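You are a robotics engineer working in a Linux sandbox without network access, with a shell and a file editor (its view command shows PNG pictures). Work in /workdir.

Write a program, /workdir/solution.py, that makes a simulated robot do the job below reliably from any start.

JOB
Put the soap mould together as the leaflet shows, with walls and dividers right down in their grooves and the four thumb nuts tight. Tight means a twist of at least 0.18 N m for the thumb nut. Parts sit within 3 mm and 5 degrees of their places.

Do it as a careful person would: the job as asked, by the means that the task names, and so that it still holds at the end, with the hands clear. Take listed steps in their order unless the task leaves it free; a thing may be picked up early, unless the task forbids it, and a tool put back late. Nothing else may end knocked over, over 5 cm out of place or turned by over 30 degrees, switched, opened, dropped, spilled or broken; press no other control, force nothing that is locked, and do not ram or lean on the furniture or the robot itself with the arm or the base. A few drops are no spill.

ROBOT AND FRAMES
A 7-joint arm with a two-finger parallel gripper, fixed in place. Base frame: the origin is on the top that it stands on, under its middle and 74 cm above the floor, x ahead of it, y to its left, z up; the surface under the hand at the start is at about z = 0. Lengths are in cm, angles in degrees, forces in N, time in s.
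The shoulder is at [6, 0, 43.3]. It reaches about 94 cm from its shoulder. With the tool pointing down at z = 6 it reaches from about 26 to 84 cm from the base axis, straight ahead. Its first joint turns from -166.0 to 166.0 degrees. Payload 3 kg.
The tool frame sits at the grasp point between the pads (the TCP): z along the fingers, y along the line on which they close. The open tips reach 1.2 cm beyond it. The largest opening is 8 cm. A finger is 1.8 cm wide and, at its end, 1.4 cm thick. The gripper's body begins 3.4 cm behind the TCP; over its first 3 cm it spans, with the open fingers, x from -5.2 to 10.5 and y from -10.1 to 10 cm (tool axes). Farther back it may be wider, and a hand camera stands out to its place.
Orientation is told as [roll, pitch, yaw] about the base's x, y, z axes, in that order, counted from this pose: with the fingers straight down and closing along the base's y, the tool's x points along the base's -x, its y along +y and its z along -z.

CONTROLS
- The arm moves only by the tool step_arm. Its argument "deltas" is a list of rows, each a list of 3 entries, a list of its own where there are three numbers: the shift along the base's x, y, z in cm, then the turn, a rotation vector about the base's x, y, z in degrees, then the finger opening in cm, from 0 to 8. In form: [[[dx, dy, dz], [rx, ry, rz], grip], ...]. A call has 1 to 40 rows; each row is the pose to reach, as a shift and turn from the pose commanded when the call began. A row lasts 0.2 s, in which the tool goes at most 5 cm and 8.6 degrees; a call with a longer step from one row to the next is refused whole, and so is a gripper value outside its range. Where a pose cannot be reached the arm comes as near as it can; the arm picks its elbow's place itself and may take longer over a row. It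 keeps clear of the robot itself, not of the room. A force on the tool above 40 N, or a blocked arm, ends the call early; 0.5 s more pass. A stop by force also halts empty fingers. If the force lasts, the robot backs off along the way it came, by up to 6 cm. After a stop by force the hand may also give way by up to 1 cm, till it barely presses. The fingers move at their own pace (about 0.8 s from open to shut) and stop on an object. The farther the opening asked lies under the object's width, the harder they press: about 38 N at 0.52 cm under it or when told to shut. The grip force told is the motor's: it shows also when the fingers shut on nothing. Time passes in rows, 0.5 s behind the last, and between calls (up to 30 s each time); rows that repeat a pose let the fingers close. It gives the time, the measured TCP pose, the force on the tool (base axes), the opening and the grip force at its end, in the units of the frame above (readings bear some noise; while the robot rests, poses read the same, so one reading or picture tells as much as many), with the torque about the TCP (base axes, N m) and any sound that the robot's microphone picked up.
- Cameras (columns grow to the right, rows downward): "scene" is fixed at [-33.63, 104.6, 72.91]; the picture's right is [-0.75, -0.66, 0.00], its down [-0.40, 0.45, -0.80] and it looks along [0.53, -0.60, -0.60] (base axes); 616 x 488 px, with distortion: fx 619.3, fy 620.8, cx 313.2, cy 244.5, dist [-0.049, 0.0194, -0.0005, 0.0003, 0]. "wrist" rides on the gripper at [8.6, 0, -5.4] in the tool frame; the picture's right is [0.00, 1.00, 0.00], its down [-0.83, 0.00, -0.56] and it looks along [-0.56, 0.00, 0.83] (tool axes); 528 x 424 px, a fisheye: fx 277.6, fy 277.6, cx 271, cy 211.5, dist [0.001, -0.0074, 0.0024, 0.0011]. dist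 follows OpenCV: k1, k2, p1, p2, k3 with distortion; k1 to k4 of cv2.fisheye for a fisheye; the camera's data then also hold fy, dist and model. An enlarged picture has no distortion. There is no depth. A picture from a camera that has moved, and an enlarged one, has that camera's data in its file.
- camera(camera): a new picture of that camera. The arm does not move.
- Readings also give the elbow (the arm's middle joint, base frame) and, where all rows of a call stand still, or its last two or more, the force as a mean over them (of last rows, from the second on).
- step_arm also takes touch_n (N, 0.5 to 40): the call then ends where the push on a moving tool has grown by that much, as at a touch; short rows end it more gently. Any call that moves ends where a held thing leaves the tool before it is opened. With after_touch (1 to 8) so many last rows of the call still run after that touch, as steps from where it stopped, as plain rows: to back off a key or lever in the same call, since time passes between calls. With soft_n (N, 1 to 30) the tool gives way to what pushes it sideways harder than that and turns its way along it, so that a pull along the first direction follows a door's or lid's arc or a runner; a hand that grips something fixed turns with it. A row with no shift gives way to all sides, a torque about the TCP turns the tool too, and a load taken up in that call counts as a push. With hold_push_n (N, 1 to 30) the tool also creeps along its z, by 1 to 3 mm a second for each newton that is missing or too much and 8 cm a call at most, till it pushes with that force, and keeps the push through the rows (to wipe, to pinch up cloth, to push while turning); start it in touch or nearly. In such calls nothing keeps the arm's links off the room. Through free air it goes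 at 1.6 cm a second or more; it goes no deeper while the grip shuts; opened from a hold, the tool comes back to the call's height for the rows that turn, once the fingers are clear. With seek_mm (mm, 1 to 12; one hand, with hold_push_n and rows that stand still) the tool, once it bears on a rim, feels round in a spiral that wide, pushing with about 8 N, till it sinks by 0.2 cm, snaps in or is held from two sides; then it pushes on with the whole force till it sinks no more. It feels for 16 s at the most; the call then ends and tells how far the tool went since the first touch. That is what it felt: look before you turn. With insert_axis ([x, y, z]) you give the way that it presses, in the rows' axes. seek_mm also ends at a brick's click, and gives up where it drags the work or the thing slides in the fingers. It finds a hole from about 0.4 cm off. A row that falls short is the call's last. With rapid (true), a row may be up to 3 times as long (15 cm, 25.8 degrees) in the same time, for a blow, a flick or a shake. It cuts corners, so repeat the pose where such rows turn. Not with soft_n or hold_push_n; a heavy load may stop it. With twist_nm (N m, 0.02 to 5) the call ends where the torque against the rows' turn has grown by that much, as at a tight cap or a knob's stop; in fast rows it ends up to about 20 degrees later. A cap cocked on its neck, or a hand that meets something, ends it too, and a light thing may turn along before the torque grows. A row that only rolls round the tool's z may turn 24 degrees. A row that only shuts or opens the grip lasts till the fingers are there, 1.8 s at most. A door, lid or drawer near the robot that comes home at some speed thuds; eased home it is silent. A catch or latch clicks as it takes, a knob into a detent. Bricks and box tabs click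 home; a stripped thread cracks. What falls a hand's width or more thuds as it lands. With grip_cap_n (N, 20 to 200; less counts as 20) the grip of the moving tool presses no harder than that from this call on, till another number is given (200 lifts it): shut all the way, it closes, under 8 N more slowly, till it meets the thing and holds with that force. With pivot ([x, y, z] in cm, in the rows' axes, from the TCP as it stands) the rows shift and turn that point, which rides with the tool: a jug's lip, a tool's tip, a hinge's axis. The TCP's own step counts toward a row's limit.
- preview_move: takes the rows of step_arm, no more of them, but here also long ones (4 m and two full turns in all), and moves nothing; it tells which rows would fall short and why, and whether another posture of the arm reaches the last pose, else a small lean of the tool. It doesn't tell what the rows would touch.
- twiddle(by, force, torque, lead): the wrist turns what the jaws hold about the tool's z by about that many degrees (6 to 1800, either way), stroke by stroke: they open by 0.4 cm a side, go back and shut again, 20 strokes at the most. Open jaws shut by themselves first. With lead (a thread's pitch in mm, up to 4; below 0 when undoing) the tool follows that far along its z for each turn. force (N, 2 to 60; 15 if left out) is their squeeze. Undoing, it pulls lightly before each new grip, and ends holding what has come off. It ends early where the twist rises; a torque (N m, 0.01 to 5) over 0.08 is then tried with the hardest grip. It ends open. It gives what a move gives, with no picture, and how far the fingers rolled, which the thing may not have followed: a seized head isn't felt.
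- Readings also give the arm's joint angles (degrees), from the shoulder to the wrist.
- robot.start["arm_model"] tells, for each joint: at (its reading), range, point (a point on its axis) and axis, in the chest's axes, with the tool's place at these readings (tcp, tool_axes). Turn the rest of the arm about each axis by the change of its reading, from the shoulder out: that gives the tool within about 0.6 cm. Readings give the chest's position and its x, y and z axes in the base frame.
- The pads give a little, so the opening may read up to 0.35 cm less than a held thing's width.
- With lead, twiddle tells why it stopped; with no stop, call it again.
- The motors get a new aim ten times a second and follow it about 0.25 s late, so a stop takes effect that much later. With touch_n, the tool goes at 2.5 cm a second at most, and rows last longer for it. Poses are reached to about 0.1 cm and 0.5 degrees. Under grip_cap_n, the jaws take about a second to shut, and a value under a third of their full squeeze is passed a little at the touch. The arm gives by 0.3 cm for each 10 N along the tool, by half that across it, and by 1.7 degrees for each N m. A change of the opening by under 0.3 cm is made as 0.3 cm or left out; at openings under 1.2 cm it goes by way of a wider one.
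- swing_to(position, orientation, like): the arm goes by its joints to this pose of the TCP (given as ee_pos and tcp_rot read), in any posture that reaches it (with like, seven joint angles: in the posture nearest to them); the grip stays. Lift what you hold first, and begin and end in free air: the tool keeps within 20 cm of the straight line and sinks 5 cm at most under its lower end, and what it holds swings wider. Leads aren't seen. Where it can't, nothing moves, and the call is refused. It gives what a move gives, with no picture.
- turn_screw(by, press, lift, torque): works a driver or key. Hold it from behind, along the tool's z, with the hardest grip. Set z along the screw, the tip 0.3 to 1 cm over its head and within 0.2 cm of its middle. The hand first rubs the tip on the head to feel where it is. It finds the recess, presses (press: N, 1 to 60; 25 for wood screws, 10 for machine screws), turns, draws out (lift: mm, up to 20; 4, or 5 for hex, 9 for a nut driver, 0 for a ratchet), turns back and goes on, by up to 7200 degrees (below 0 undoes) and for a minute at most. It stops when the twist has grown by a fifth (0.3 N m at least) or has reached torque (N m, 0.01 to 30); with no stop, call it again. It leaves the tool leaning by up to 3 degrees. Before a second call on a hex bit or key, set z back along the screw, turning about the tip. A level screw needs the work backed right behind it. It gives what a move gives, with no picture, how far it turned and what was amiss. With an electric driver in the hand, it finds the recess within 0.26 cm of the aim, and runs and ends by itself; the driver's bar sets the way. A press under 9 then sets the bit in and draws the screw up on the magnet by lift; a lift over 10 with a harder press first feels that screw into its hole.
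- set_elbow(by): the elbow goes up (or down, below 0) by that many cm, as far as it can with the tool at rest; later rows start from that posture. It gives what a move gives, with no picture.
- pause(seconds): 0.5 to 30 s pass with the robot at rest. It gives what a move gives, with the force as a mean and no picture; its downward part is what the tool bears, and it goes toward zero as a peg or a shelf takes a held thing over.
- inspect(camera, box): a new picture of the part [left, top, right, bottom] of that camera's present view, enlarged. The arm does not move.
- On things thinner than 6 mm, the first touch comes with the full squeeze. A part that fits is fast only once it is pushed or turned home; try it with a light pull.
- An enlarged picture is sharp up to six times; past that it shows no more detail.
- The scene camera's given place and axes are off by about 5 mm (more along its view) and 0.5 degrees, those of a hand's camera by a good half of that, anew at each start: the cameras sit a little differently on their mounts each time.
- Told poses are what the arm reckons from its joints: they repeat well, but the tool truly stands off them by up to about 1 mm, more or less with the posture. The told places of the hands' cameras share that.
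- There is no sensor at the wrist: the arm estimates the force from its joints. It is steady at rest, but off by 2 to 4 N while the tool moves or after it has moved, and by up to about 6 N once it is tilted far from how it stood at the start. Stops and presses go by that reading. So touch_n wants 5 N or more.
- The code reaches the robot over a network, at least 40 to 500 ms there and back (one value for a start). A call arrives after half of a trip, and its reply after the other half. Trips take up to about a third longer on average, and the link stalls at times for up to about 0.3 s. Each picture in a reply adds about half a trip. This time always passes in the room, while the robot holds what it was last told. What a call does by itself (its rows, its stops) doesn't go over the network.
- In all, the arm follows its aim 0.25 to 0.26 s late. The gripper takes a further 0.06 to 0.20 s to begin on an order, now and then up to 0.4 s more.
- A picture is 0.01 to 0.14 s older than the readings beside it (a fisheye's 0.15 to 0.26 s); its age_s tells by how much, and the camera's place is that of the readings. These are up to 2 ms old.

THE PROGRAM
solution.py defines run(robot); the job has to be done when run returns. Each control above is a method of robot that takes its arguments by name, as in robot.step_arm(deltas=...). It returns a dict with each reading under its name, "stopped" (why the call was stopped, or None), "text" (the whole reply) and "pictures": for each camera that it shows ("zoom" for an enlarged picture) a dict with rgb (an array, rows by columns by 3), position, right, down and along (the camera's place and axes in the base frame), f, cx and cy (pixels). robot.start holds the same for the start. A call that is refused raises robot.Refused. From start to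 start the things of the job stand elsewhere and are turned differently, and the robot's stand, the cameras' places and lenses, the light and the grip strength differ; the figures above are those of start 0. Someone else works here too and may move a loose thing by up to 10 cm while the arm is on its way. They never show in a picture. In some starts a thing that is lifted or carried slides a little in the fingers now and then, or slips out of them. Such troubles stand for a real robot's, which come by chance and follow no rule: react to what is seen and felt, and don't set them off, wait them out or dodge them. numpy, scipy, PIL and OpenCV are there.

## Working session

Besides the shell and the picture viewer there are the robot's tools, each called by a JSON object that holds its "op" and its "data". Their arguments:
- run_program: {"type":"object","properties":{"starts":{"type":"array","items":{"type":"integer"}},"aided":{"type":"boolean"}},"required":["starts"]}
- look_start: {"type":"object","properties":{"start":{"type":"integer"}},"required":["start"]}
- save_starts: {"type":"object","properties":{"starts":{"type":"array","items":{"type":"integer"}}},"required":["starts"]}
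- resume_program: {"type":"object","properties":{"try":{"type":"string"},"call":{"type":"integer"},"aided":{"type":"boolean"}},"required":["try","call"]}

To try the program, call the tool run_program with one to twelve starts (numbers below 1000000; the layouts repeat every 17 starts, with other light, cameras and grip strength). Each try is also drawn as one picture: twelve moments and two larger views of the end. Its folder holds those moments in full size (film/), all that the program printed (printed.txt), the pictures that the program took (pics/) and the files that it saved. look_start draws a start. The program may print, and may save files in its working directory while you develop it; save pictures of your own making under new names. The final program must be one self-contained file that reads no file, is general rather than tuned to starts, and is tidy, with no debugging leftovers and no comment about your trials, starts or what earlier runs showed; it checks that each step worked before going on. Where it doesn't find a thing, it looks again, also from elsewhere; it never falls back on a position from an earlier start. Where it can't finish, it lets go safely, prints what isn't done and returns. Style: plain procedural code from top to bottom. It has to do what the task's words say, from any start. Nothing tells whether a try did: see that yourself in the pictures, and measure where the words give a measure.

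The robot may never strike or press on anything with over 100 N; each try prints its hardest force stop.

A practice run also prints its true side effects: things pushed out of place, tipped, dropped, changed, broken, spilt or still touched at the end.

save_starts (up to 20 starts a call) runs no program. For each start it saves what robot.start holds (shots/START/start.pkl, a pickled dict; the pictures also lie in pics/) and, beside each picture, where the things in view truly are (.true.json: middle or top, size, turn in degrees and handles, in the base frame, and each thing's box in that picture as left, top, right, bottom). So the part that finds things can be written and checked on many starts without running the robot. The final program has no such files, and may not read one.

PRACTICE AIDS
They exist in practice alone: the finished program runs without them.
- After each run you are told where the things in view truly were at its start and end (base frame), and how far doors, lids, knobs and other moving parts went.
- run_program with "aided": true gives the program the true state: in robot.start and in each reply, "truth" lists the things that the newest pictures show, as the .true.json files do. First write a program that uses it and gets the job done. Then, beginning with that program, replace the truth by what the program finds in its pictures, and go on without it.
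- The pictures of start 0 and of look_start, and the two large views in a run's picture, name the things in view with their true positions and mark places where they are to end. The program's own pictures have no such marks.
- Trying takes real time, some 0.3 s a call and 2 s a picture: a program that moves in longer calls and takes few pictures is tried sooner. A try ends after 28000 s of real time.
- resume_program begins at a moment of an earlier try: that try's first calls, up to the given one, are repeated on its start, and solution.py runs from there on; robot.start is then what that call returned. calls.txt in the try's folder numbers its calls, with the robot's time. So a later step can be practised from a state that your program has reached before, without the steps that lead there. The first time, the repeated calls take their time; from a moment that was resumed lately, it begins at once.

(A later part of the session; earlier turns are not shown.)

```bash
cd /workdir; ls; ls runs | tail -30; wc -l src/*.py dev/*.py; cat mk.sh; cat src/10_head.py src/20_arm.py
```

```text
__pycache__
dev
mk.sh
pics
runs
shots
solution.py
src
start0
010_start1
010_start10
010_start14
010_start15
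010_start3
010_start6
011_start1
012_start0
012_start1
012_start2
012_start3
012_start4
012_start5
012_start7
012_start8
013_start1
014_start1
015_start1
016_start1
017_start10
017_start11
017_start13
017_start14
017_start15
017_start3
017_start4
017_start6
018_start1
018_start14
018_start6
   130 src/10_head.py
   228 src/20_arm.py
   108 src/30_cam.py
   230 src/40_see.py
   341 src/50_find.py
   322 src/60_handle.py
   255 src/70_job.py
    95 dev/base.py
    19 dev/collect.py
    17 dev/e1.py
     9 dev/e10.py
    26 dev/e2.py
    28 dev/e3.py
    17 dev/e4.py
    12 dev/e5.py
    34 dev/e6.py
    49 dev/e7.py
    47 dev/e8.py
    16 dev/e9.py
    39 dev/hooks.py
    14 dev/mont.py
    17 dev/n1.py
    19 dev/n2.py
    15 dev/n3.py
    32 dev/off.py
    12 dev/p1.py
    23 dev/scene.py
    17 dev/setup.py
    20 dev/t1.py
    45 dev/t2.py
     7 dev/t3.py
    43 dev/t4.py
    20 dev/t5.py
    18 dev/t6.py
    22 dev/t7.py
    16 dev/t8.py
    10 dev/truth.py
  2372 total
#!/bin/bash
cd /workdir; cat src/*.py dev/hooks.py > solution.py; python3 -m py_compile solution.py && wc -l solution.py
"""Puts the soap mould together: side walls, end walls, dividers, clamp bars, thumb nuts.

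Lengths are in cm and angles in degrees. A pose is a 4 x 4 matrix. A part's own frame sits in the
middle of its top face, with x along its length, y toward its grooves and z up.
"""
import itertools
from types import SimpleNamespace as Record

import cv2
import numpy as np
from scipy import ndimage
from scipy.optimize import least_squares, linprog
from scipy.spatial.transform import Rotation

# The kit. Notches are (place along the length, width, depth) and holes (place, radius). A part is
# held so far off its middle and so deep under its top; it starts to engage so high over its seat.
BASE = Record(name="base", size=(26.6, 17.2, 0.2), stuff="white", notches=[], holes=[])
SIDE = Record(name="side wall", count=2, size=(26.0, 2.0, 4.5), stuff="wood", offset=1.0, depth=1.6, entry=6.4,
              notches=[(-9.6, 1.3, 0.6), (0.0, 0.5, 0.6), (9.6, 1.3, 0.6)], holes=[(-11.2, 0.375), (11.2, 0.375)])
END = Record(name="end wall", count=2, size=(12.7, 1.2, 4.5), stuff="wood", offset=0.0, depth=1.6, entry=4.5,
             notches=[(0.0, 0.5, 0.4)], holes=[])
LONG = Record(name="long divider", count=1, size=(18.7, 0.4, 4.4), stuff="blue", offset=1.0, depth=1.6, entry=4.5,
              notches=[(0.0, 0.5, 0.4)], holes=[])
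SHORT = Record(name="short divider", count=1, size=(12.7, 0.4, 4.4), stuff="blue", offset=-1.7, depth=1.6, entry=4.5,
               notches=[], holes=[])
BAR = Record(name="clamp bar", count=2, size=(17.0, 3.4, 1.2), stuff="red", offset=0.0, depth=-0.12, entry=1.9,
             notches=[], holes=[(-6.8, 0.4), (6.8, 0.4)])
NUT = Record(name="thumb nut", count=4, size=(2.6, 2.6, 2.4), stuff="black", entry=0.7, notches=[], holes=[])
KIT = [SIDE, END, LONG, SHORT, BAR, NUT]
STUD_U, STUD_V, STUD_HEIGHT, STUD_RADIUS = 11.2, 6.8, 6.4, 0.3
KNOB_RADIUS, KNOB_HEIGHT, COLLAR_RADIUS, THREAD_LEAD = 1.27, 1.25, 0.85, 1.0
TWIST, LEAST_TWIST = 0.25, 0.21
BOARD_TOP, BASE_TOP = 1.2, 3.2
BOARD = ((-40.0, -19.5, -BASE_TOP), (40.0, 13.5, BOARD_TOP - BASE_TOP))
RACK_PLACES = {END.name: 4.5, LONG.name: 7.0, SHORT.name: 4.5}
ON_FLAT = (0.3, 0.3, 0.003, 0.01, 0.01, 1.5)

# Colour weights that are higher on a stuff than round it, and their least sum for each unit of brightness.
LIKENESS = {"white": np.array([0, 0, 1.0]), "wood": np.array([0, 1.0, -1.0]), "blue": np.array([-1.0, 0, 1.0]),
            "red": np.array([1.0, -1.7, 0]), "black": np.array([-1.0, 0, 0])}
LEAST = {"white": 0.75, "wood": 0.15, "blue": 0.15, "red": -0.05}

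# The robot: its hand as boxes in the tool frame, its camera's mount and the stand under it.
TIP = 1.2
HAND_BOXES = [((-2.1, -10.1, -10.0), (2.1, 10.1, -3.4)), ((-5.2, -1.7, -8.2), (-3.0, 1.7, -4.6)),
              ((-4.5, -4.5, -17.0), (4.5, 4.5, -10.0))]
CAMERA_OUTLINE = [(7.6, -6.3), (8.6, -5.6), (9.6, -5.0), (10.9, -7.0), (9.0, -8.3), (6.0, -7.4), (4.0, -8.4)]
LENS = np.array([8.6, 0.0, -5.43])
STAND = ((-20.5, -12.5, 6.8), (15.2, 21.3, 10.2))
SHOULDER = np.array([6.0, 0.0])
DOWN = np.diag([-1.0, 1.0, -1.0])
UP = np.array([0.0, 0.0, 1.0])
TRAVEL_Z, LOOKOUT_Z = 15.5, 34.0
SEARCH_PLACES = np.array([(u, v, -BASE_TOP) for u, v in (
    (35, -1), (10, -19), (-8, -19), (-35, -1), (-46, -6), (-22, -22), (0, -30), (22, -22), (46, -6), (24, 6), (0, 0), (-24, 6))])

S = Record()


class Trouble(Exception):
    """A step did not work out."""


# ---------------------------------------------------------------- poses

def turn(vector):
    return cv2.Rodrigues(np.radians(np.array(vector, float)))[0]


def turn_vector(matrix):
    return Rotation.from_matrix(matrix).as_rotvec(degrees=True)


def pose(place=(0, 0, 0), axes=np.eye(3)):
    result = np.eye(4)
    result[:3, :3], result[:3, 3] = axes, place
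    return result


def level(place, yaw=0.0):
    return pose(place, turn([0, 0, yaw]))


def hand_down(place, yaw):
    """The tool pointing down, its camera looking toward the given yaw."""
    return pose(place, turn([0, 0, yaw]) @ DOWN)


def shifted(frame, shift):
    return pose(frame[:3, 3] + shift, frame[:3, :3])


def apply(frame, points):
    return np.asarray(points, float) @ frame[:3, :3].T + frame[:3, 3]


def inv(frame):
    return np.linalg.inv(frame)


def unit(vector):
    return vector / (np.linalg.norm(vector, axis=-1, keepdims=True) + 1e-12)


def heading(vector):
    return np.degrees(np.arctan2(vector[1], vector[0]))


def wrap(angle, low=-180.0):
    return (angle - low) % 360 + low


def tilt(frame):
    return np.degrees(np.arccos(np.clip(frame[2, 2], -1, 1)))


def level_way(yaw):
    return np.array([np.cos(np.radians(yaw)), np.sin(np.radians(yaw)), 0.0])


def nudged(frame, change):
    """A pose shifted along and turned about its own axes."""
    return frame @ pose(change[:3], turn(change[3:]))


def apart(a, b):
    """The level distance between two poses."""
    return np.linalg.norm(a[:2, 3] - b[:2, 3])


# ---------------------------------------------------------------- reach and clearance

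def forward(joints):
    """The tool's pose, the Jacobian and the joints' places for given joint angles."""
    model, frame, axes, places = S.model, pose(S.chest), [], []
    for axis, point, angle in zip(model["axis"], model["point"], np.asarray(joints) - model["at"]):
        axis = unit(np.array(axis))
        axes.append(frame[:3, :3] @ axis)
        places.append(apply(frame, point))
        rotation = turn(axis * angle)
        frame = frame @ pose(point - rotation @ point, rotation)
    tool = frame @ pose(model["tcp"], np.array(model["tool_axes"]).T)
    axes, places = np.array(axes), np.array(places)
    return tool, np.vstack([np.cross(axes, tool[:3, 3] - places).T, 30 * axes.T]), places


def posture(tool):
    """Joint angles with the elbow up that reach a pose, or None."""
    low, high = np.array(S.model["range"]).T + np.array([[2, 2, 144, 24, 2, 2, 8], [-2, -2, -144, -1, -2, -2, -8]])
    bearing = heading(tool[:2, 3] - SHOULDER)
    joints = np.array([bearing, 25, 0, 115, 0, 40, wrap(bearing + 90 - heading(tool[:, 1]), -225)])
    for count in range(45):
        now, jacobian, _ = forward(joints)
        error = np.r_[tool[:3, 3] - now[:3, 3], 30 * np.radians(turn_vector(tool[:3, :3] @ now[:3, :3].T))]
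        if count > 12 and np.linalg.norm(error) < 0.03:
            return joints
        pull = -np.radians(joints) * [0, 0, 0.3, 0, 0.15, 0, 0] * (count < 25)
        damping = np.eye(6) * (4 if count < 10 else 0.3)
        change = pull + jacobian.T @ np.linalg.solve(jacobian @ jacobian.T + damping, error - jacobian @ pull)
        joints = np.clip(joints + np.degrees(change) / max(1, abs(change).max() / 0.3), low, high)
    return None


def box(frame, low, high):
    """A box as the way into its frame and its half sizes."""
    low, high = np.array(low, float), np.array(high, float)
    return inv(frame @ pose((low + high) / 2)), (high - low) / 2


def part_box(kind, frame):
    length, width, height = kind.size
    return box(frame, (-length / 2, -width / 2, -height), (length / 2, width / 2, 0))


def box_points(low, high, gap):
    sides = [np.linspace(a, b, int(np.ceil((b - a) / gap)) + 1) for a, b in zip(low, high)]
    points = np.stack(np.meshgrid(*sides), -1).reshape(-1, 3)
    return points[(np.isclose(points, low) | np.isclose(points, high)).any(1)]


def part_points(kind):
    length, width, height = kind.size
    return box_points((-length / 2, -width / 2, -height), (length / 2, width / 2, 0), 0.8)


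def finger_boxes(opening):
    half = opening / 2
    one = [((-0.9, half, -1.0), (0.9, half + 1.4, TIP)), ((-1.05, half + 0.8, -3.4), (1.05, half + 2.5, -1.0))]
    return one + [((low[0], -high[1], low[2]), (high[0], -low[1], high[2])) for low, high in one]


def hand_points(opening):
    return np.vstack([S.body_points] + [box_points(low, high, 0.7) for low, high in finger_boxes(opening)])


def gaps(points, boxes):
    """Each point's distance to the nearest box or the table; below zero inside."""
    result = points[:, 2].copy()
    for into, half in boxes:
        out = abs(apply(into, points)) - half
        result = np.minimum(result, np.linalg.norm(np.maximum(out, 0), axis=1) + np.minimum(out.max(1), 0))
    return result


def part_boxes(parts, margin=0.0):
    return [(into, half + [margin, margin, 0]) for into, half in (part_box(part.kind, part.pose) for part in parts)]


def obstacles(skip=None):
    """Boxes round everything known, except for one part."""
    return S.fixtures + part_boxes([part for part in S.loose + S.fitted if part is not skip])


def clearance(tool, opening, skip=None):
    """The room round the fingers, or that round the hand less a margin if this is less."""
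    near = [(into, half) for into, half in obstacles(skip) if (abs(apply(into, tool[:3, 3])) < half + 20).all()]
    room = gaps(apply(tool, hand_points(opening)), near)
    room[:len(S.body_points)] -= 0.4
    return room.min()


def reachable(tool):
    """Whether the arm reaches a pose with its wrist clear of things."""
    wrist = apply(tool, [0, 0, -20.7]) - [*SHOULDER, S.chest[2]]
    joints = posture(tool) if np.linalg.norm(wrist) < 82 else None
    return joints is not None and gaps(forward(joints)[2][5:7], S.fixtures).min() > 6.5


# ---------------------------------------------------------------- moving

def measured():
    axes = Rotation.from_euler("xyz", S.reading["tcp_rot"], degrees=True).as_matrix() @ DOWN
    return pose(S.reading["ee_pos"], axes)


def check_load():
    """Keeps track of the part in the hand, and makes sure that the fingers still have it."""
    part = S.held
    if part is not None:
        part.pose = S.aim @ part.in_hand
        if "left the tool" in str(S.reading["stopped"]) or S.reading["gripper_width"] < 0.4 * part.kind.size[1]:
            S.held, S.dropped, S.way_out = None, part, []
            raise Trouble(f"the {part.kind.name} has slipped out of the fingers")


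def run_rows(poses, opening=None, **options):
    """Sends the tool through the poses; tells whether it got to the last one unhindered."""
    opening = S.opening if opening is None else opening
    start = S.aim
    rows = [[(row[:3, 3] - start[:3, 3]).tolist(), turn_vector(row[:3, :3] @ start[:3, :3].T).tolist(),
             float(opening)] for row in poses]
    try:
        S.reading = S.robot.step_arm(deltas=rows, **options)
    except S.robot.Refused as refusal:
        raise Trouble(f"a move was refused ({refusal})")
    S.opening, now = opening, measured()
    off = np.linalg.norm(now[:3, 3] - poses[-1][:3, 3])
    twist = np.linalg.norm(turn_vector(now[:3, :3] @ poses[-1][:3, :3].T))
    arrived = not S.reading["stopped"] and off < 0.7 and twist < 2.5 and "hold_push_n" not in options
    S.aim = poses[-1] if arrived else now
    check_load()
    return arrived


def line(start, end, stride=3.0, swing=7.0):
    shift, spin = end[:3, 3] - start[:3, 3], turn_vector(end[:3, :3] @ start[:3, :3].T)
    count = int(min(38, max(1, np.ceil(np.linalg.norm(shift) / stride), np.ceil(np.linalg.norm(spin) / swing))))
    return [pose(start[:3, 3] + shift * k / count, turn(spin * k / count) @ start[:3, :3])
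            for k in range(1, count + 1)]


def move(goal, opening=None, stride=3.0, **options):
    """A straight move; tells whether the tool arrived."""
    return run_rows(line(S.aim, goal, stride) + [goal], opening, **options)


def set_fingers(opening):
    run_rows([S.aim], opening)
    return S.reading["gripper_width"]


def overhead(tool):
    """The nearest pose in free air at travelling height with the same attitude, or None."""
    outward = unit(np.array([*(tool[:2, 3] - SHOULDER), 0]))
    sense = 1 if np.linalg.norm(tool[:2, 3] - SHOULDER) < 50 else -1
    for step in (0, 1.5, 3, 5, 7, 10, 14):
        top = shifted(tool, UP * max(0, TRAVEL_Z - tool[2, 3]) + sense * step * outward)
        if clearance(top, S.opening) > 1.0 and reachable(top):
            return top
    return None


def swung(goal, joints):
    """One move by the joints; tells whether the robot took it."""
    angles = Rotation.from_matrix(goal[:3, :3] @ DOWN).as_euler("xyz", degrees=True)
    try:
        S.reading = S.robot.swing_to(position=goal[:3, 3].tolist(), orientation=angles.tolist(),
                                     like=joints.tolist())
    except S.robot.Refused:
        trace("refused", S.aim, goal, joints.round(), S.reading["joint angles"])
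        return False
    arrived = not S.reading["stopped"] and np.linalg.norm(measured()[:3, 3] - goal[:3, 3]) < 1.0
    S.aim = goal if arrived else measured()
    check_load()
    if not arrived:
        raise Trouble(f"a move was stopped ({S.reading['stopped']})")
    return True


def swing(goal, splits=3):
    """A move by the joints, cut into shorter ones where it is refused or would bulge out into something."""
    joints, now = posture(goal), np.array(S.reading["joint angles"])
    if joints is None:
        raise Trouble("a place is out of reach")
    points = hand_points(S.opening)
    if S.held is not None:
        points = np.vstack([points, apply(S.held.in_hand, part_points(S.held.kind))])
    boxes = obstacles()
    way = [forward(now + (joints - now) * share)[0] for share in np.linspace(0, 1, 13)]
    room = [gaps(apply(tool, points), boxes).min() for tool in way]
    if min(room) > min(room[0], room[-1], 3.0) - (0.6 if splits else 1.5) and swung(goal, joints):
        return
    halfway = (S.aim[:3, 3] + goal[:3, 3]) / 2
    for place in (halfway + 2 * UP, way[6][:3, 3] + 4 * UP, way[6][:3, 3] + 10 * UP) if splits else ():
        middle = overhead(pose(place, way[6][:3, :3]))
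        if middle is not None:
            swing(middle, splits - 1)
            swing(goal, splits - 1)
            return
    raise Trouble("the arm finds no free way")


def rise():
    """Takes the tool up to travelling height: the way it came down, or else straight up."""
    way, S.way_out = S.way_out or [shifted(S.aim, UP * np.clip(TRAVEL_Z - S.aim[2, 3], 0, 5))], []
    if S.aim[2, 3] < TRAVEL_Z - 0.1:
        for step in way:
            if step[2, 3] > S.aim[2, 3] + 0.1 and not move(step, stride=1.5):
                break
    if S.aim[2, 3] < TRAVEL_Z - 0.1:
        top = overhead(S.aim)
        if not move(shifted(S.aim, UP * (TRAVEL_Z - S.aim[2, 3])) if top is None else top) and S.aim[2, 3] < 13:
            raise Trouble("the way up is blocked")


def travel(goal):
    """Goes over everything to a pose in free air."""
    rise()
    if not (apart(S.aim, goal) < 6 and posture_change(goal) < 20 and move(goal)):
        swing(goal)


def posture_change(goal):
    """The largest change of a joint angle that a pose takes."""
    joints = posture(goal)
    return 999.0 if joints is None else abs(joints - S.reading["joint angles"]).max()
```

```bash
cd /workdir; cat src/30_cam.py src/40_see.py
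```

```text
# ---------------------------------------------------------------- cameras

def camera_view(picture):
    """A picture with its camera's pose as told."""
    axes = np.array([picture["right"], picture["down"], picture["along"]], float).T
    told = pose(picture["position"], Rotation.from_matrix(axes).as_matrix())
    return Record(rgb=np.asarray(picture["rgb"], np.float32), told=told, pose=told,
                  focal=np.array([picture["f"], picture.get("fy", picture["f"])]),
                  centre=np.array([picture["cx"], picture["cy"]]),
                  model=picture.get("model"), dist=picture.get("dist"), hand=[])


def wrist_view(picture):
    """A wrist picture with the calibrated camera pose, the tool's pose and the hand's boxes."""
    view = camera_view(picture)
    S.mounts.append(inv(measured()) @ view.told)
    mount = np.median(S.mounts, axis=0)
    mount = pose(mount[:3, 3], Rotation.from_matrix(mount[:3, :3]).as_matrix())
    view.pose, view.tool = view.told @ S.lens_error, view.told @ inv(mount)
    width = S.reading["gripper_width"]
    view.hand = [box(view.tool, np.array(low) - 0.15, np.array(high) + 0.15)
                 for low, high in finger_boxes(width) + HAND_BOXES[:1]]
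    return view


def look():
    S.robot.pause(seconds=0.5)
    return wrist_view(S.robot.camera(camera="wrist")["pictures"]["wrist"])


def look_closely(point, radius):
    """An enlarged picture of what lies within a radius of a point."""
    view = look()
    half = max(44.0, view.focal[0] * radius / np.linalg.norm(point - view.pose[:3, 3]))
    middle = np.clip(project(view, point), half + 1, np.array(view.rgb.shape[1::-1]) - half - 1)
    try:
        reply = S.robot.inspect(camera="wrist", box=[*(middle - half).tolist(), *(middle + half).tolist()])
    except S.robot.Refused:
        return view
    close = wrist_view(reply["pictures"]["zoom"])
    close.rgb = cv2.resize(close.rgb, None, fx=0.5, fy=0.5, interpolation=cv2.INTER_AREA)
    close.focal, close.centre = close.focal / 2, close.centre / 2 - 0.25
    return close


def go_to_lookout(point, height, yaw=None, lead=0.4, unlike=None):
    """Takes the camera so high over a point and so many heights short of it, or as nearly so as it can.

    It looks toward the given yaw if there is one, and not from the same side as the view named unlike.
    """
    options = []
    start = heading(S.aim[:, 1]) - 90 if yaw is None else yaw
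    for spin, share, more in itertools.product(range(-180, 180, 15), (1, 0.8, 0.65), (0, 0.2, -0.2, -0.4, 0.45)):
        lens = point + height * share * (UP - max(lead + more, 0.0) * level_way(start + spin))
        tool = hand_down(lens, start + spin) @ pose(-LENS)
        cost = abs(spin) / (150 if yaw is None else 60) + 4 * (1 - share) + 7 * abs(more)
        if unlike is not None and unit(lens - point) @ unit(unlike.pose[:3, 3] - point) > 0.87:
            cost += 6
        if 27 < np.linalg.norm(tool[:2, 3] - SHOULDER) < 79 and tool[2, 3] > TRAVEL_Z - 0.1:
            options.append((cost, tool))
    for _, tool in sorted(options, key=lambda option: option[0]):
        if clearance(tool, 8.0) > 2.5 and reachable(tool):
            travel(tool)
            return
    raise Trouble("there is no place to look from")


def project(view, points):
    """Pixel places of points in the base frame."""
    local = (np.asarray(points, float) - view.pose[:3, 3]) @ view.pose[:3, :3]
    if view.model == "fisheye":
        radius = np.hypot(local[..., 0], local[..., 1]) + 1e-9
        angle = np.arctan2(radius, local[..., 2])
        bent = angle * np.polyval([*view.dist[::-1], 1.0], np.minimum(angle, 1.4) ** 2)
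        flat = local[..., :2] * (bent / radius)[..., None]
    else:
        flat = local[..., :2] / np.maximum(local[..., 2:], 1e-3)
        if view.dist is not None:
            square = np.minimum((flat ** 2).sum(-1, keepdims=True), 3.0)
            flat = flat * np.polyval([view.dist[4], view.dist[1], view.dist[0], 1.0], square)
    return flat * view.focal + view.centre


def in_picture(view, pixels, margin=3):
    rows, columns = view.rgb.shape[:2]
    inside = ((pixels > margin) & (pixels < np.array([columns, rows]) - 1 - margin)).all(-1)
    if view.model == "fisheye":
        inside &= np.linalg.norm(pixels - view.centre, axis=-1) < 1.08 * view.focal[0]
    return inside


def hidden(view, points, boxes):
    """Which points lie behind one of the boxes."""
    result = np.zeros(points.shape[:-1], bool)
    for into, half in boxes:
        start = apply(into, view.pose[:3, 3])
        way = apply(into, points) - start + 1e-9
        first, second = (-half - start) / way, (half - start) / way
        enter, leave = np.minimum(first, second).max(-1), np.maximum(first, second).min(-1)
        result |= (enter < leave) & (enter < 1) & (leave > 0)
    return result


def colours(view, pixels):
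    pixels = pixels.astype(np.float32)
    return cv2.remap(view.rgb, pixels[..., 0], pixels[..., 1], cv2.INTER_LINEAR, borderMode=cv2.BORDER_REPLICATE)


# ---------------------------------------------------------------- fitting a part's edges to pictures

def prism_edges(corners, top, bottom, gap, closed=True):
    """Points on a prism's edges, as rows of place, direction and the two faces' normals."""
    corners = np.c_[corners, np.zeros(len(corners))]
    sides = list(zip(corners, np.roll(corners, -1, 0)))[:None if closed else -1]
    normals = [np.cross(unit(b - a), UP) for a, b in sides]
    rows = []
    for index, (a, b) in enumerate(sides):
        length = np.linalg.norm(b - a)
        count = int(np.ceil(length / gap)) if length > 3.5 or length < 0.35 else max(3, int(2 * length / gap))
        for share in (np.arange(count) + 1) / (count + 1):
            rows.append([a + (b - a) * share + top * UP, unit(b - a), UP, normals[index]])
            if bottom is not None:
                rows.append([a + (b - a) * share + bottom * UP, unit(b - a), -UP, normals[index]])
        if bottom is not None:
            for height in np.linspace(top, bottom, int((top - bottom) / gap) + 4)[1:-1]:
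                rows.append([a + height * UP, UP, normals[index - 1], normals[index]])
    return np.array(rows)


def ring(radius, count=24, middle=0.0):
    angles = np.arange(count) * 2 * np.pi / count
    return np.c_[middle + radius * np.cos(angles), radius * np.sin(angles)]


def edges_of(kind):
    """A kind's edge points, and which of them show even where both of their faces are in view."""
    if not hasattr(kind, "edges"):
        x, y, height = kind.size[0] / 2, kind.size[1] / 2, kind.size[2]
        pale = kind is BASE or kind.stuff == "wood"
        if kind is NUT:
            rows = prism_edges(ring(KNOB_RADIUS), 0, -KNOB_HEIGHT, 0.4)
        else:
            rows = prism_edges([(-x, -y), (x, -y), (x, y), (-x, y)], 0, None if pale else -height, 0.45)
        marks = [np.zeros((0, 4, 3))]
        for place, width, depth in kind.notches:
            on_rim = (rows[:, 0, 2] == 0) & (rows[:, 0, 1] > y - depth - 0.01)
            rows = rows[~(on_rim & (abs(rows[:, 0, 0] - place) < width / 2 + 0.1))]
            a, b = place + width / 2, place - width / 2
            notch = prism_edges([(a, y), (a, y - depth), (b, y - depth), (b, y)], 0, None, 0.3, False)
            marks.append(notch[notch[:, 0, 1] > 0.01 - y])
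        marks += [prism_edges(ring(radius, 10, place)[::-1], 0, None, 0.4) for place, radius in kind.holes]
        kind.edges = np.concatenate([rows] + marks)
        kind.marks = np.arange(len(kind.edges)) >= len(rows)
        kind.plain = kind.marks | pale
    return kind.edges, kind.plain


def visible_edges(view, kind, frame, blockers):
    """The edge points that a view shows, as rows of place, direction and outward direction."""
    rows, plain = edges_of(kind)
    toward = apply(inv(frame), view.pose[:3, 3]) - rows[:, 0]
    first, second = (rows[:, 2] * toward).sum(1) > 0, (rows[:, 3] * toward).sum(1) > 0
    rows = np.stack([rows[:, 0], rows[:, 1], np.where(first[:, None], rows[:, 3], rows[:, 2])], 1)
    rows = rows[np.where(plain, first, first != second)]
    places = apply(frame, rows[:, 0] + 0.1 * rows[:, 2]) + 0.12 * UP
    return rows[in_picture(view, project(view, places), 5) & ~hidden(view, places, view.hand + blockers)]


def contrast(view, kind, frames, blockers=(), step=0.16):
    """For each of several poses, how well the part's stuff lies inside its outline and not outside."""
    rows = visible_edges(view, kind, frames[len(frames) // 2], list(blockers))[::2]
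    if len(rows) < 5:
        return np.zeros(len(frames))
    frames = np.array(frames)
    inner, outer = [colours(view, project(view, (rows[:, 0] + sign * step * rows[:, 2]) @
                                          frames[:, :3, :3].transpose(0, 2, 1) + frames[:, None, :3, 3]))
                    for sign in (-1, 1)]
    rise = (inner - outer) @ LIKENESS[kind.stuff] / (inner.mean(-1) + outer.mean(-1) + 20)
    return np.clip(rise / 0.1, -0.5, 1).mean(1)


def find_edges(view, kind, frame, rows, reach):
    """Looks across each edge point for the edge; gives its pixel, the normal and whether it was found."""
    places = apply(frame, rows[:, 0])
    pixels = project(view, places)
    along = unit(project(view, apply(frame, rows[:, 0] + 0.02 * rows[:, 1])) - pixels)
    normal = along[:, ::-1] * [1, -1]
    normal *= np.sign(((project(view, apply(frame, rows[:, 0] + 0.02 * rows[:, 2])) - pixels) * normal).sum(1))[:, None]
    scale = view.focal[0] / np.linalg.norm(places - view.pose[:3, 3], axis=1)
    widths = np.clip(reach * scale, 2.0, 25.0)[:, None]
    steps = np.arange(-np.ceil(widths.max()) - 3, np.ceil(widths.max()) + 3.1, 0.5)
    strip = sum(colours(view, (pixels + side * along)[:, None] + steps[:, None] * normal[:, None])
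                for side in (-1.3, 0, 1.3)) / 3
    slope = ndimage.gaussian_filter1d(strip, 2.0, axis=1, order=1)
    falling = ndimage.gaussian_filter1d(strip @ LIKENESS[kind.stuff], 2.6, axis=1, order=1) < 0
    strength = np.linalg.norm(slope, axis=2)
    relative = strength / (ndimage.gaussian_filter1d(strip.mean(2), 4.0, axis=1) + 15)
    peak = (strength >= ndimage.maximum_filter1d(strength, 5, axis=1)) & falling & (relative > 0.014)
    merit = peak * (abs(steps) <= widths) * np.sqrt(np.minimum(relative, 0.12)) * np.exp(-(steps / widths) ** 2)
    best, each = np.clip(merit.argmax(1), 1, len(steps) - 2), np.arange(len(rows))
    before, at, after = (strength[each, best + k] for k in (-1, 0, 1))
    offset = steps[best] + 0.25 * np.clip((before - after) / (before - 2 * at + after - 1e-9), -1, 1)
    return pixels + offset[:, None] * normal, normal, merit.max(1) > 0, scale


def misfit(view, frame, rows, sighting):
    pixels, normal, found, _ = sighting
    return ((project(view, apply(frame, rows[:, 0])) - pixels) * normal).sum(1) * found


def fit(views, kind, guess, leeway, blockers=(), reaches=(0.5, 0.25, 0.12, 0.1)):
    """Fits a part's pose to its edges; gives the pose and the share of edge points that agree.

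    The leeway tells how far the guess may be off along and about the part's own axes.
    """
    leeway, change, agree = np.array(leeway, float), np.zeros(6), []
    for reach in reaches:
        frame = nudged(guess, change * leeway)
        shown = [(view, visible_edges(view, kind, frame, list(blockers))) for view in views]
        seen = [(view, rows, find_edges(view, kind, frame, rows, reach)) for view, rows in shown if len(rows) > 3]
        if not seen:
            return guess, 0.0
        slack = np.concatenate([np.maximum(0.5, 0.2 * reach * sighting[3]) for _, _, sighting in seen])

        def errors(trial):
            off = np.concatenate([misfit(view, nudged(guess, trial * leeway), rows, sighting)
                                  for view, rows, sighting in seen]) / slack
            return np.r_[np.sign(off) * np.sqrt(np.log1p(off ** 2)), 1.5 * trial]

        change = least_squares(errors, change, method="lm", max_nfev=70).x
        agree = [sighting[2] & (abs(misfit(view, nudged(guess, change * leeway), rows, sighting))
                                < 0.7 + 0.03 * sighting[3]) for view, rows, sighting in seen]
    agree = np.concatenate(agree)
    return nudged(guess, change * leeway), agree.sum() / max(len(agree), 20)


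def settle(views, kind, guess, spans, blockers=()):
    """The pose of most contrast on a grid of changes about a guess; spans are (reach, step) for each axis."""
    grids = [np.arange(-reach, reach + 1e-6, step) for reach, step in spans]
    frames = [nudged(guess, np.array(change)) for change in itertools.product(*grids)]
    return frames[int(np.argmax(sum(contrast(view, kind, frames, blockers) for view in views)))]


# ---------------------------------------------------------------- finding things anywhere in a picture

def plan_view(view, middle, radius, grain, blockers=()):
    """The picture laid out on the level plane through a point, and where it shows that plane."""
    steps = np.arange(-radius, radius + 1e-6, grain)
    points = np.stack([*np.meshgrid(steps, steps), np.zeros((len(steps),) * 2)], -1) + middle
    pixels = project(view, points)
    valid = in_picture(view, pixels)
    coarse = hidden(view, points[::3, ::3], view.hand + list(blockers))
    valid &= ~np.repeat(np.repeat(coarse, 3, 0), 3, 1)[:len(steps), :len(steps)]
    return colours(view, pixels), valid, points


def aim_point(view, height):
    """The middle of what a camera sees well of a level plane."""
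    ahead, drop = view.pose[:3, 2], view.pose[2, 3] - height
    reach = drop * ahead[:2] / max(-ahead[2], 0.3) * (0.5 if view.model == "fisheye" else 1.0)
    return np.array([*(view.pose[:2, 3] + reach), height])


def strips(view, kind, top, blockers=()):
    """Level poses at which a strip of the kind's length, width and stuff stands out, the best first."""
    middle, grain = aim_point(view, top), 0.4 if kind is BASE else 0.2
    flat, valid, _ = plan_view(view, middle, 160 * grain, grain, blockers)
    layers = np.dstack([flat @ LIKENESS[kind.stuff].astype(np.float32), flat.mean(2), valid]).astype(np.float32)
    size, centre = len(layers), (len(layers) - 1) / 2
    length, width = (int(round(side / grain)) | 1 for side in kind.size[:2])
    aside = int(round((kind.size[1] / 2 + (0.9 if kind.size[1] > 3 else 0.4)) / grain))
    beyond, found = length // 2 + 7, []
    for angle in np.arange(0, 180, 2.0 if kind.size[1] < 3 else 4.0):
        spin = cv2.getRotationMatrix2D((centre, centre), angle, 1)
        turned = cv2.blur(cv2.warpAffine(layers, spin, (size, size)), (3, 1))
        inside = cv2.blur(turned, (1, max(1, width - 2)))
        flanks = np.maximum(np.roll(turned[..., 0], aside, 0), np.roll(turned[..., 0], -aside, 0))
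        shown = np.roll(turned[..., 2], aside, 0) * np.roll(turned[..., 2], -aside, 0) > 0.9
        ridge = np.clip((inside[..., 0] - flanks) / (0.14 * inside[..., 1] + 2), 0, 1)
        ridge *= shown & (inside[..., 0] > LEAST[kind.stuff] * inside[..., 1])
        more = cv2.blur(np.where(shown, ridge, np.float32(0.4)), (9, 1))
        score = cv2.blur(ridge, (length, 1)) - 0.4 * (np.roll(more, beyond, 1) + np.roll(more, -beyond, 1))
        for _ in range(3):
            row, column = np.unravel_index(score.argmax(), score.shape)
            if score[row, column] < 0.5:
                break
            place = (cv2.invertAffineTransform(spin) @ [column, row, 1] - centre) * grain
            found.append((float(score[row, column]), level(middle + [*place, 0], angle)))
            score[max(0, row - width - 4):row + width + 4, max(0, column - length):column + length] = 0
    best = []
    for score, frame in sorted(found, key=lambda item: -item[0]):
        if not any(overlap(kind, frame, kind, other) for _, other in best):
            best.append((score, frame))
    return best[:3]


def overlap(kind, frame, other_kind, other_frame):
    """Whether two parts, seen from above, lie for a good part in the same place."""
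    spine = np.outer(np.linspace(-0.5, 0.5, 9), [kind.size[0] - 1, 0, 0])
    local = apply(inv(other_frame) @ frame, spine)
    return (abs(local[:, :2]) < np.array(other_kind.size[:2]) / 2 + 0.8).all(1).mean() > 0.3


def dark_spots(view, top, blockers):
    """Places where a black thing of a nut's size stands out, each with a score."""
    flat, valid, points = plan_view(view, aim_point(view, top), 32.0, 0.2, blockers)
    shade = np.log(cv2.GaussianBlur(flat, (0, 0), 1.0)[..., 0] + 10)
    inside = cv2.GaussianBlur(shade, (0, 0), 2.5)
    around = np.sort([np.roll(shade, offset.astype(int), (0, 1)) for offset in np.round(ring(10.5, 16))], 0)
    tint = cv2.GaussianBlur(flat[..., 0] - flat[..., 2], (0, 0), 2.0)
    score = (around[3:10].mean(0) - inside) * (abs(tint) < 11) * ndimage.binary_erosion(valid, iterations=8)
    peaks = (score > 0.3) & (score == ndimage.maximum_filter(score, 19))
    return list(zip(score[peaks], points[peaks]))


def calibrate(views, guess):
    """Fits the wrist camera's mounting error and the base's pose to views of the base from several sides."""
    leeway, change = np.array([0.4, 0.4, 0.4, 0.5, 0.5, 0.5, 2, 2, 3]), np.zeros(9)

    def place(trial):
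        S.lens_error = nudged(pose(), (trial * leeway)[:6])
        for view in views:
            view.pose = view.told @ S.lens_error
        return guess @ level([*(trial * leeway)[6:8], 0], trial[8] * leeway[8])

    def errors(trial):
        frame = place(trial)
        off = np.concatenate([misfit(view, frame, rows, sighting) for view, rows, sighting in seen]) / slack
        return np.r_[np.sign(off) * np.sqrt(np.log1p(off ** 2)), trial]

    for reach in (1.5, 0.8, 0.3, 0.15, 0.12):
        frame, slack = place(change), max(0.4, 3 * reach)
        shown = [(view, visible_edges(view, BASE, frame, obstacles())) for view in views]
        seen = [(view, rows, find_edges(view, BASE, frame, rows, reach)) for view, rows in shown if len(rows) > 3]
        change = least_squares(errors, change, method="lm", max_nfev=100).x
    return fit(views, BASE, place(change), ON_FLAT, obstacles(), (0.12,))
```

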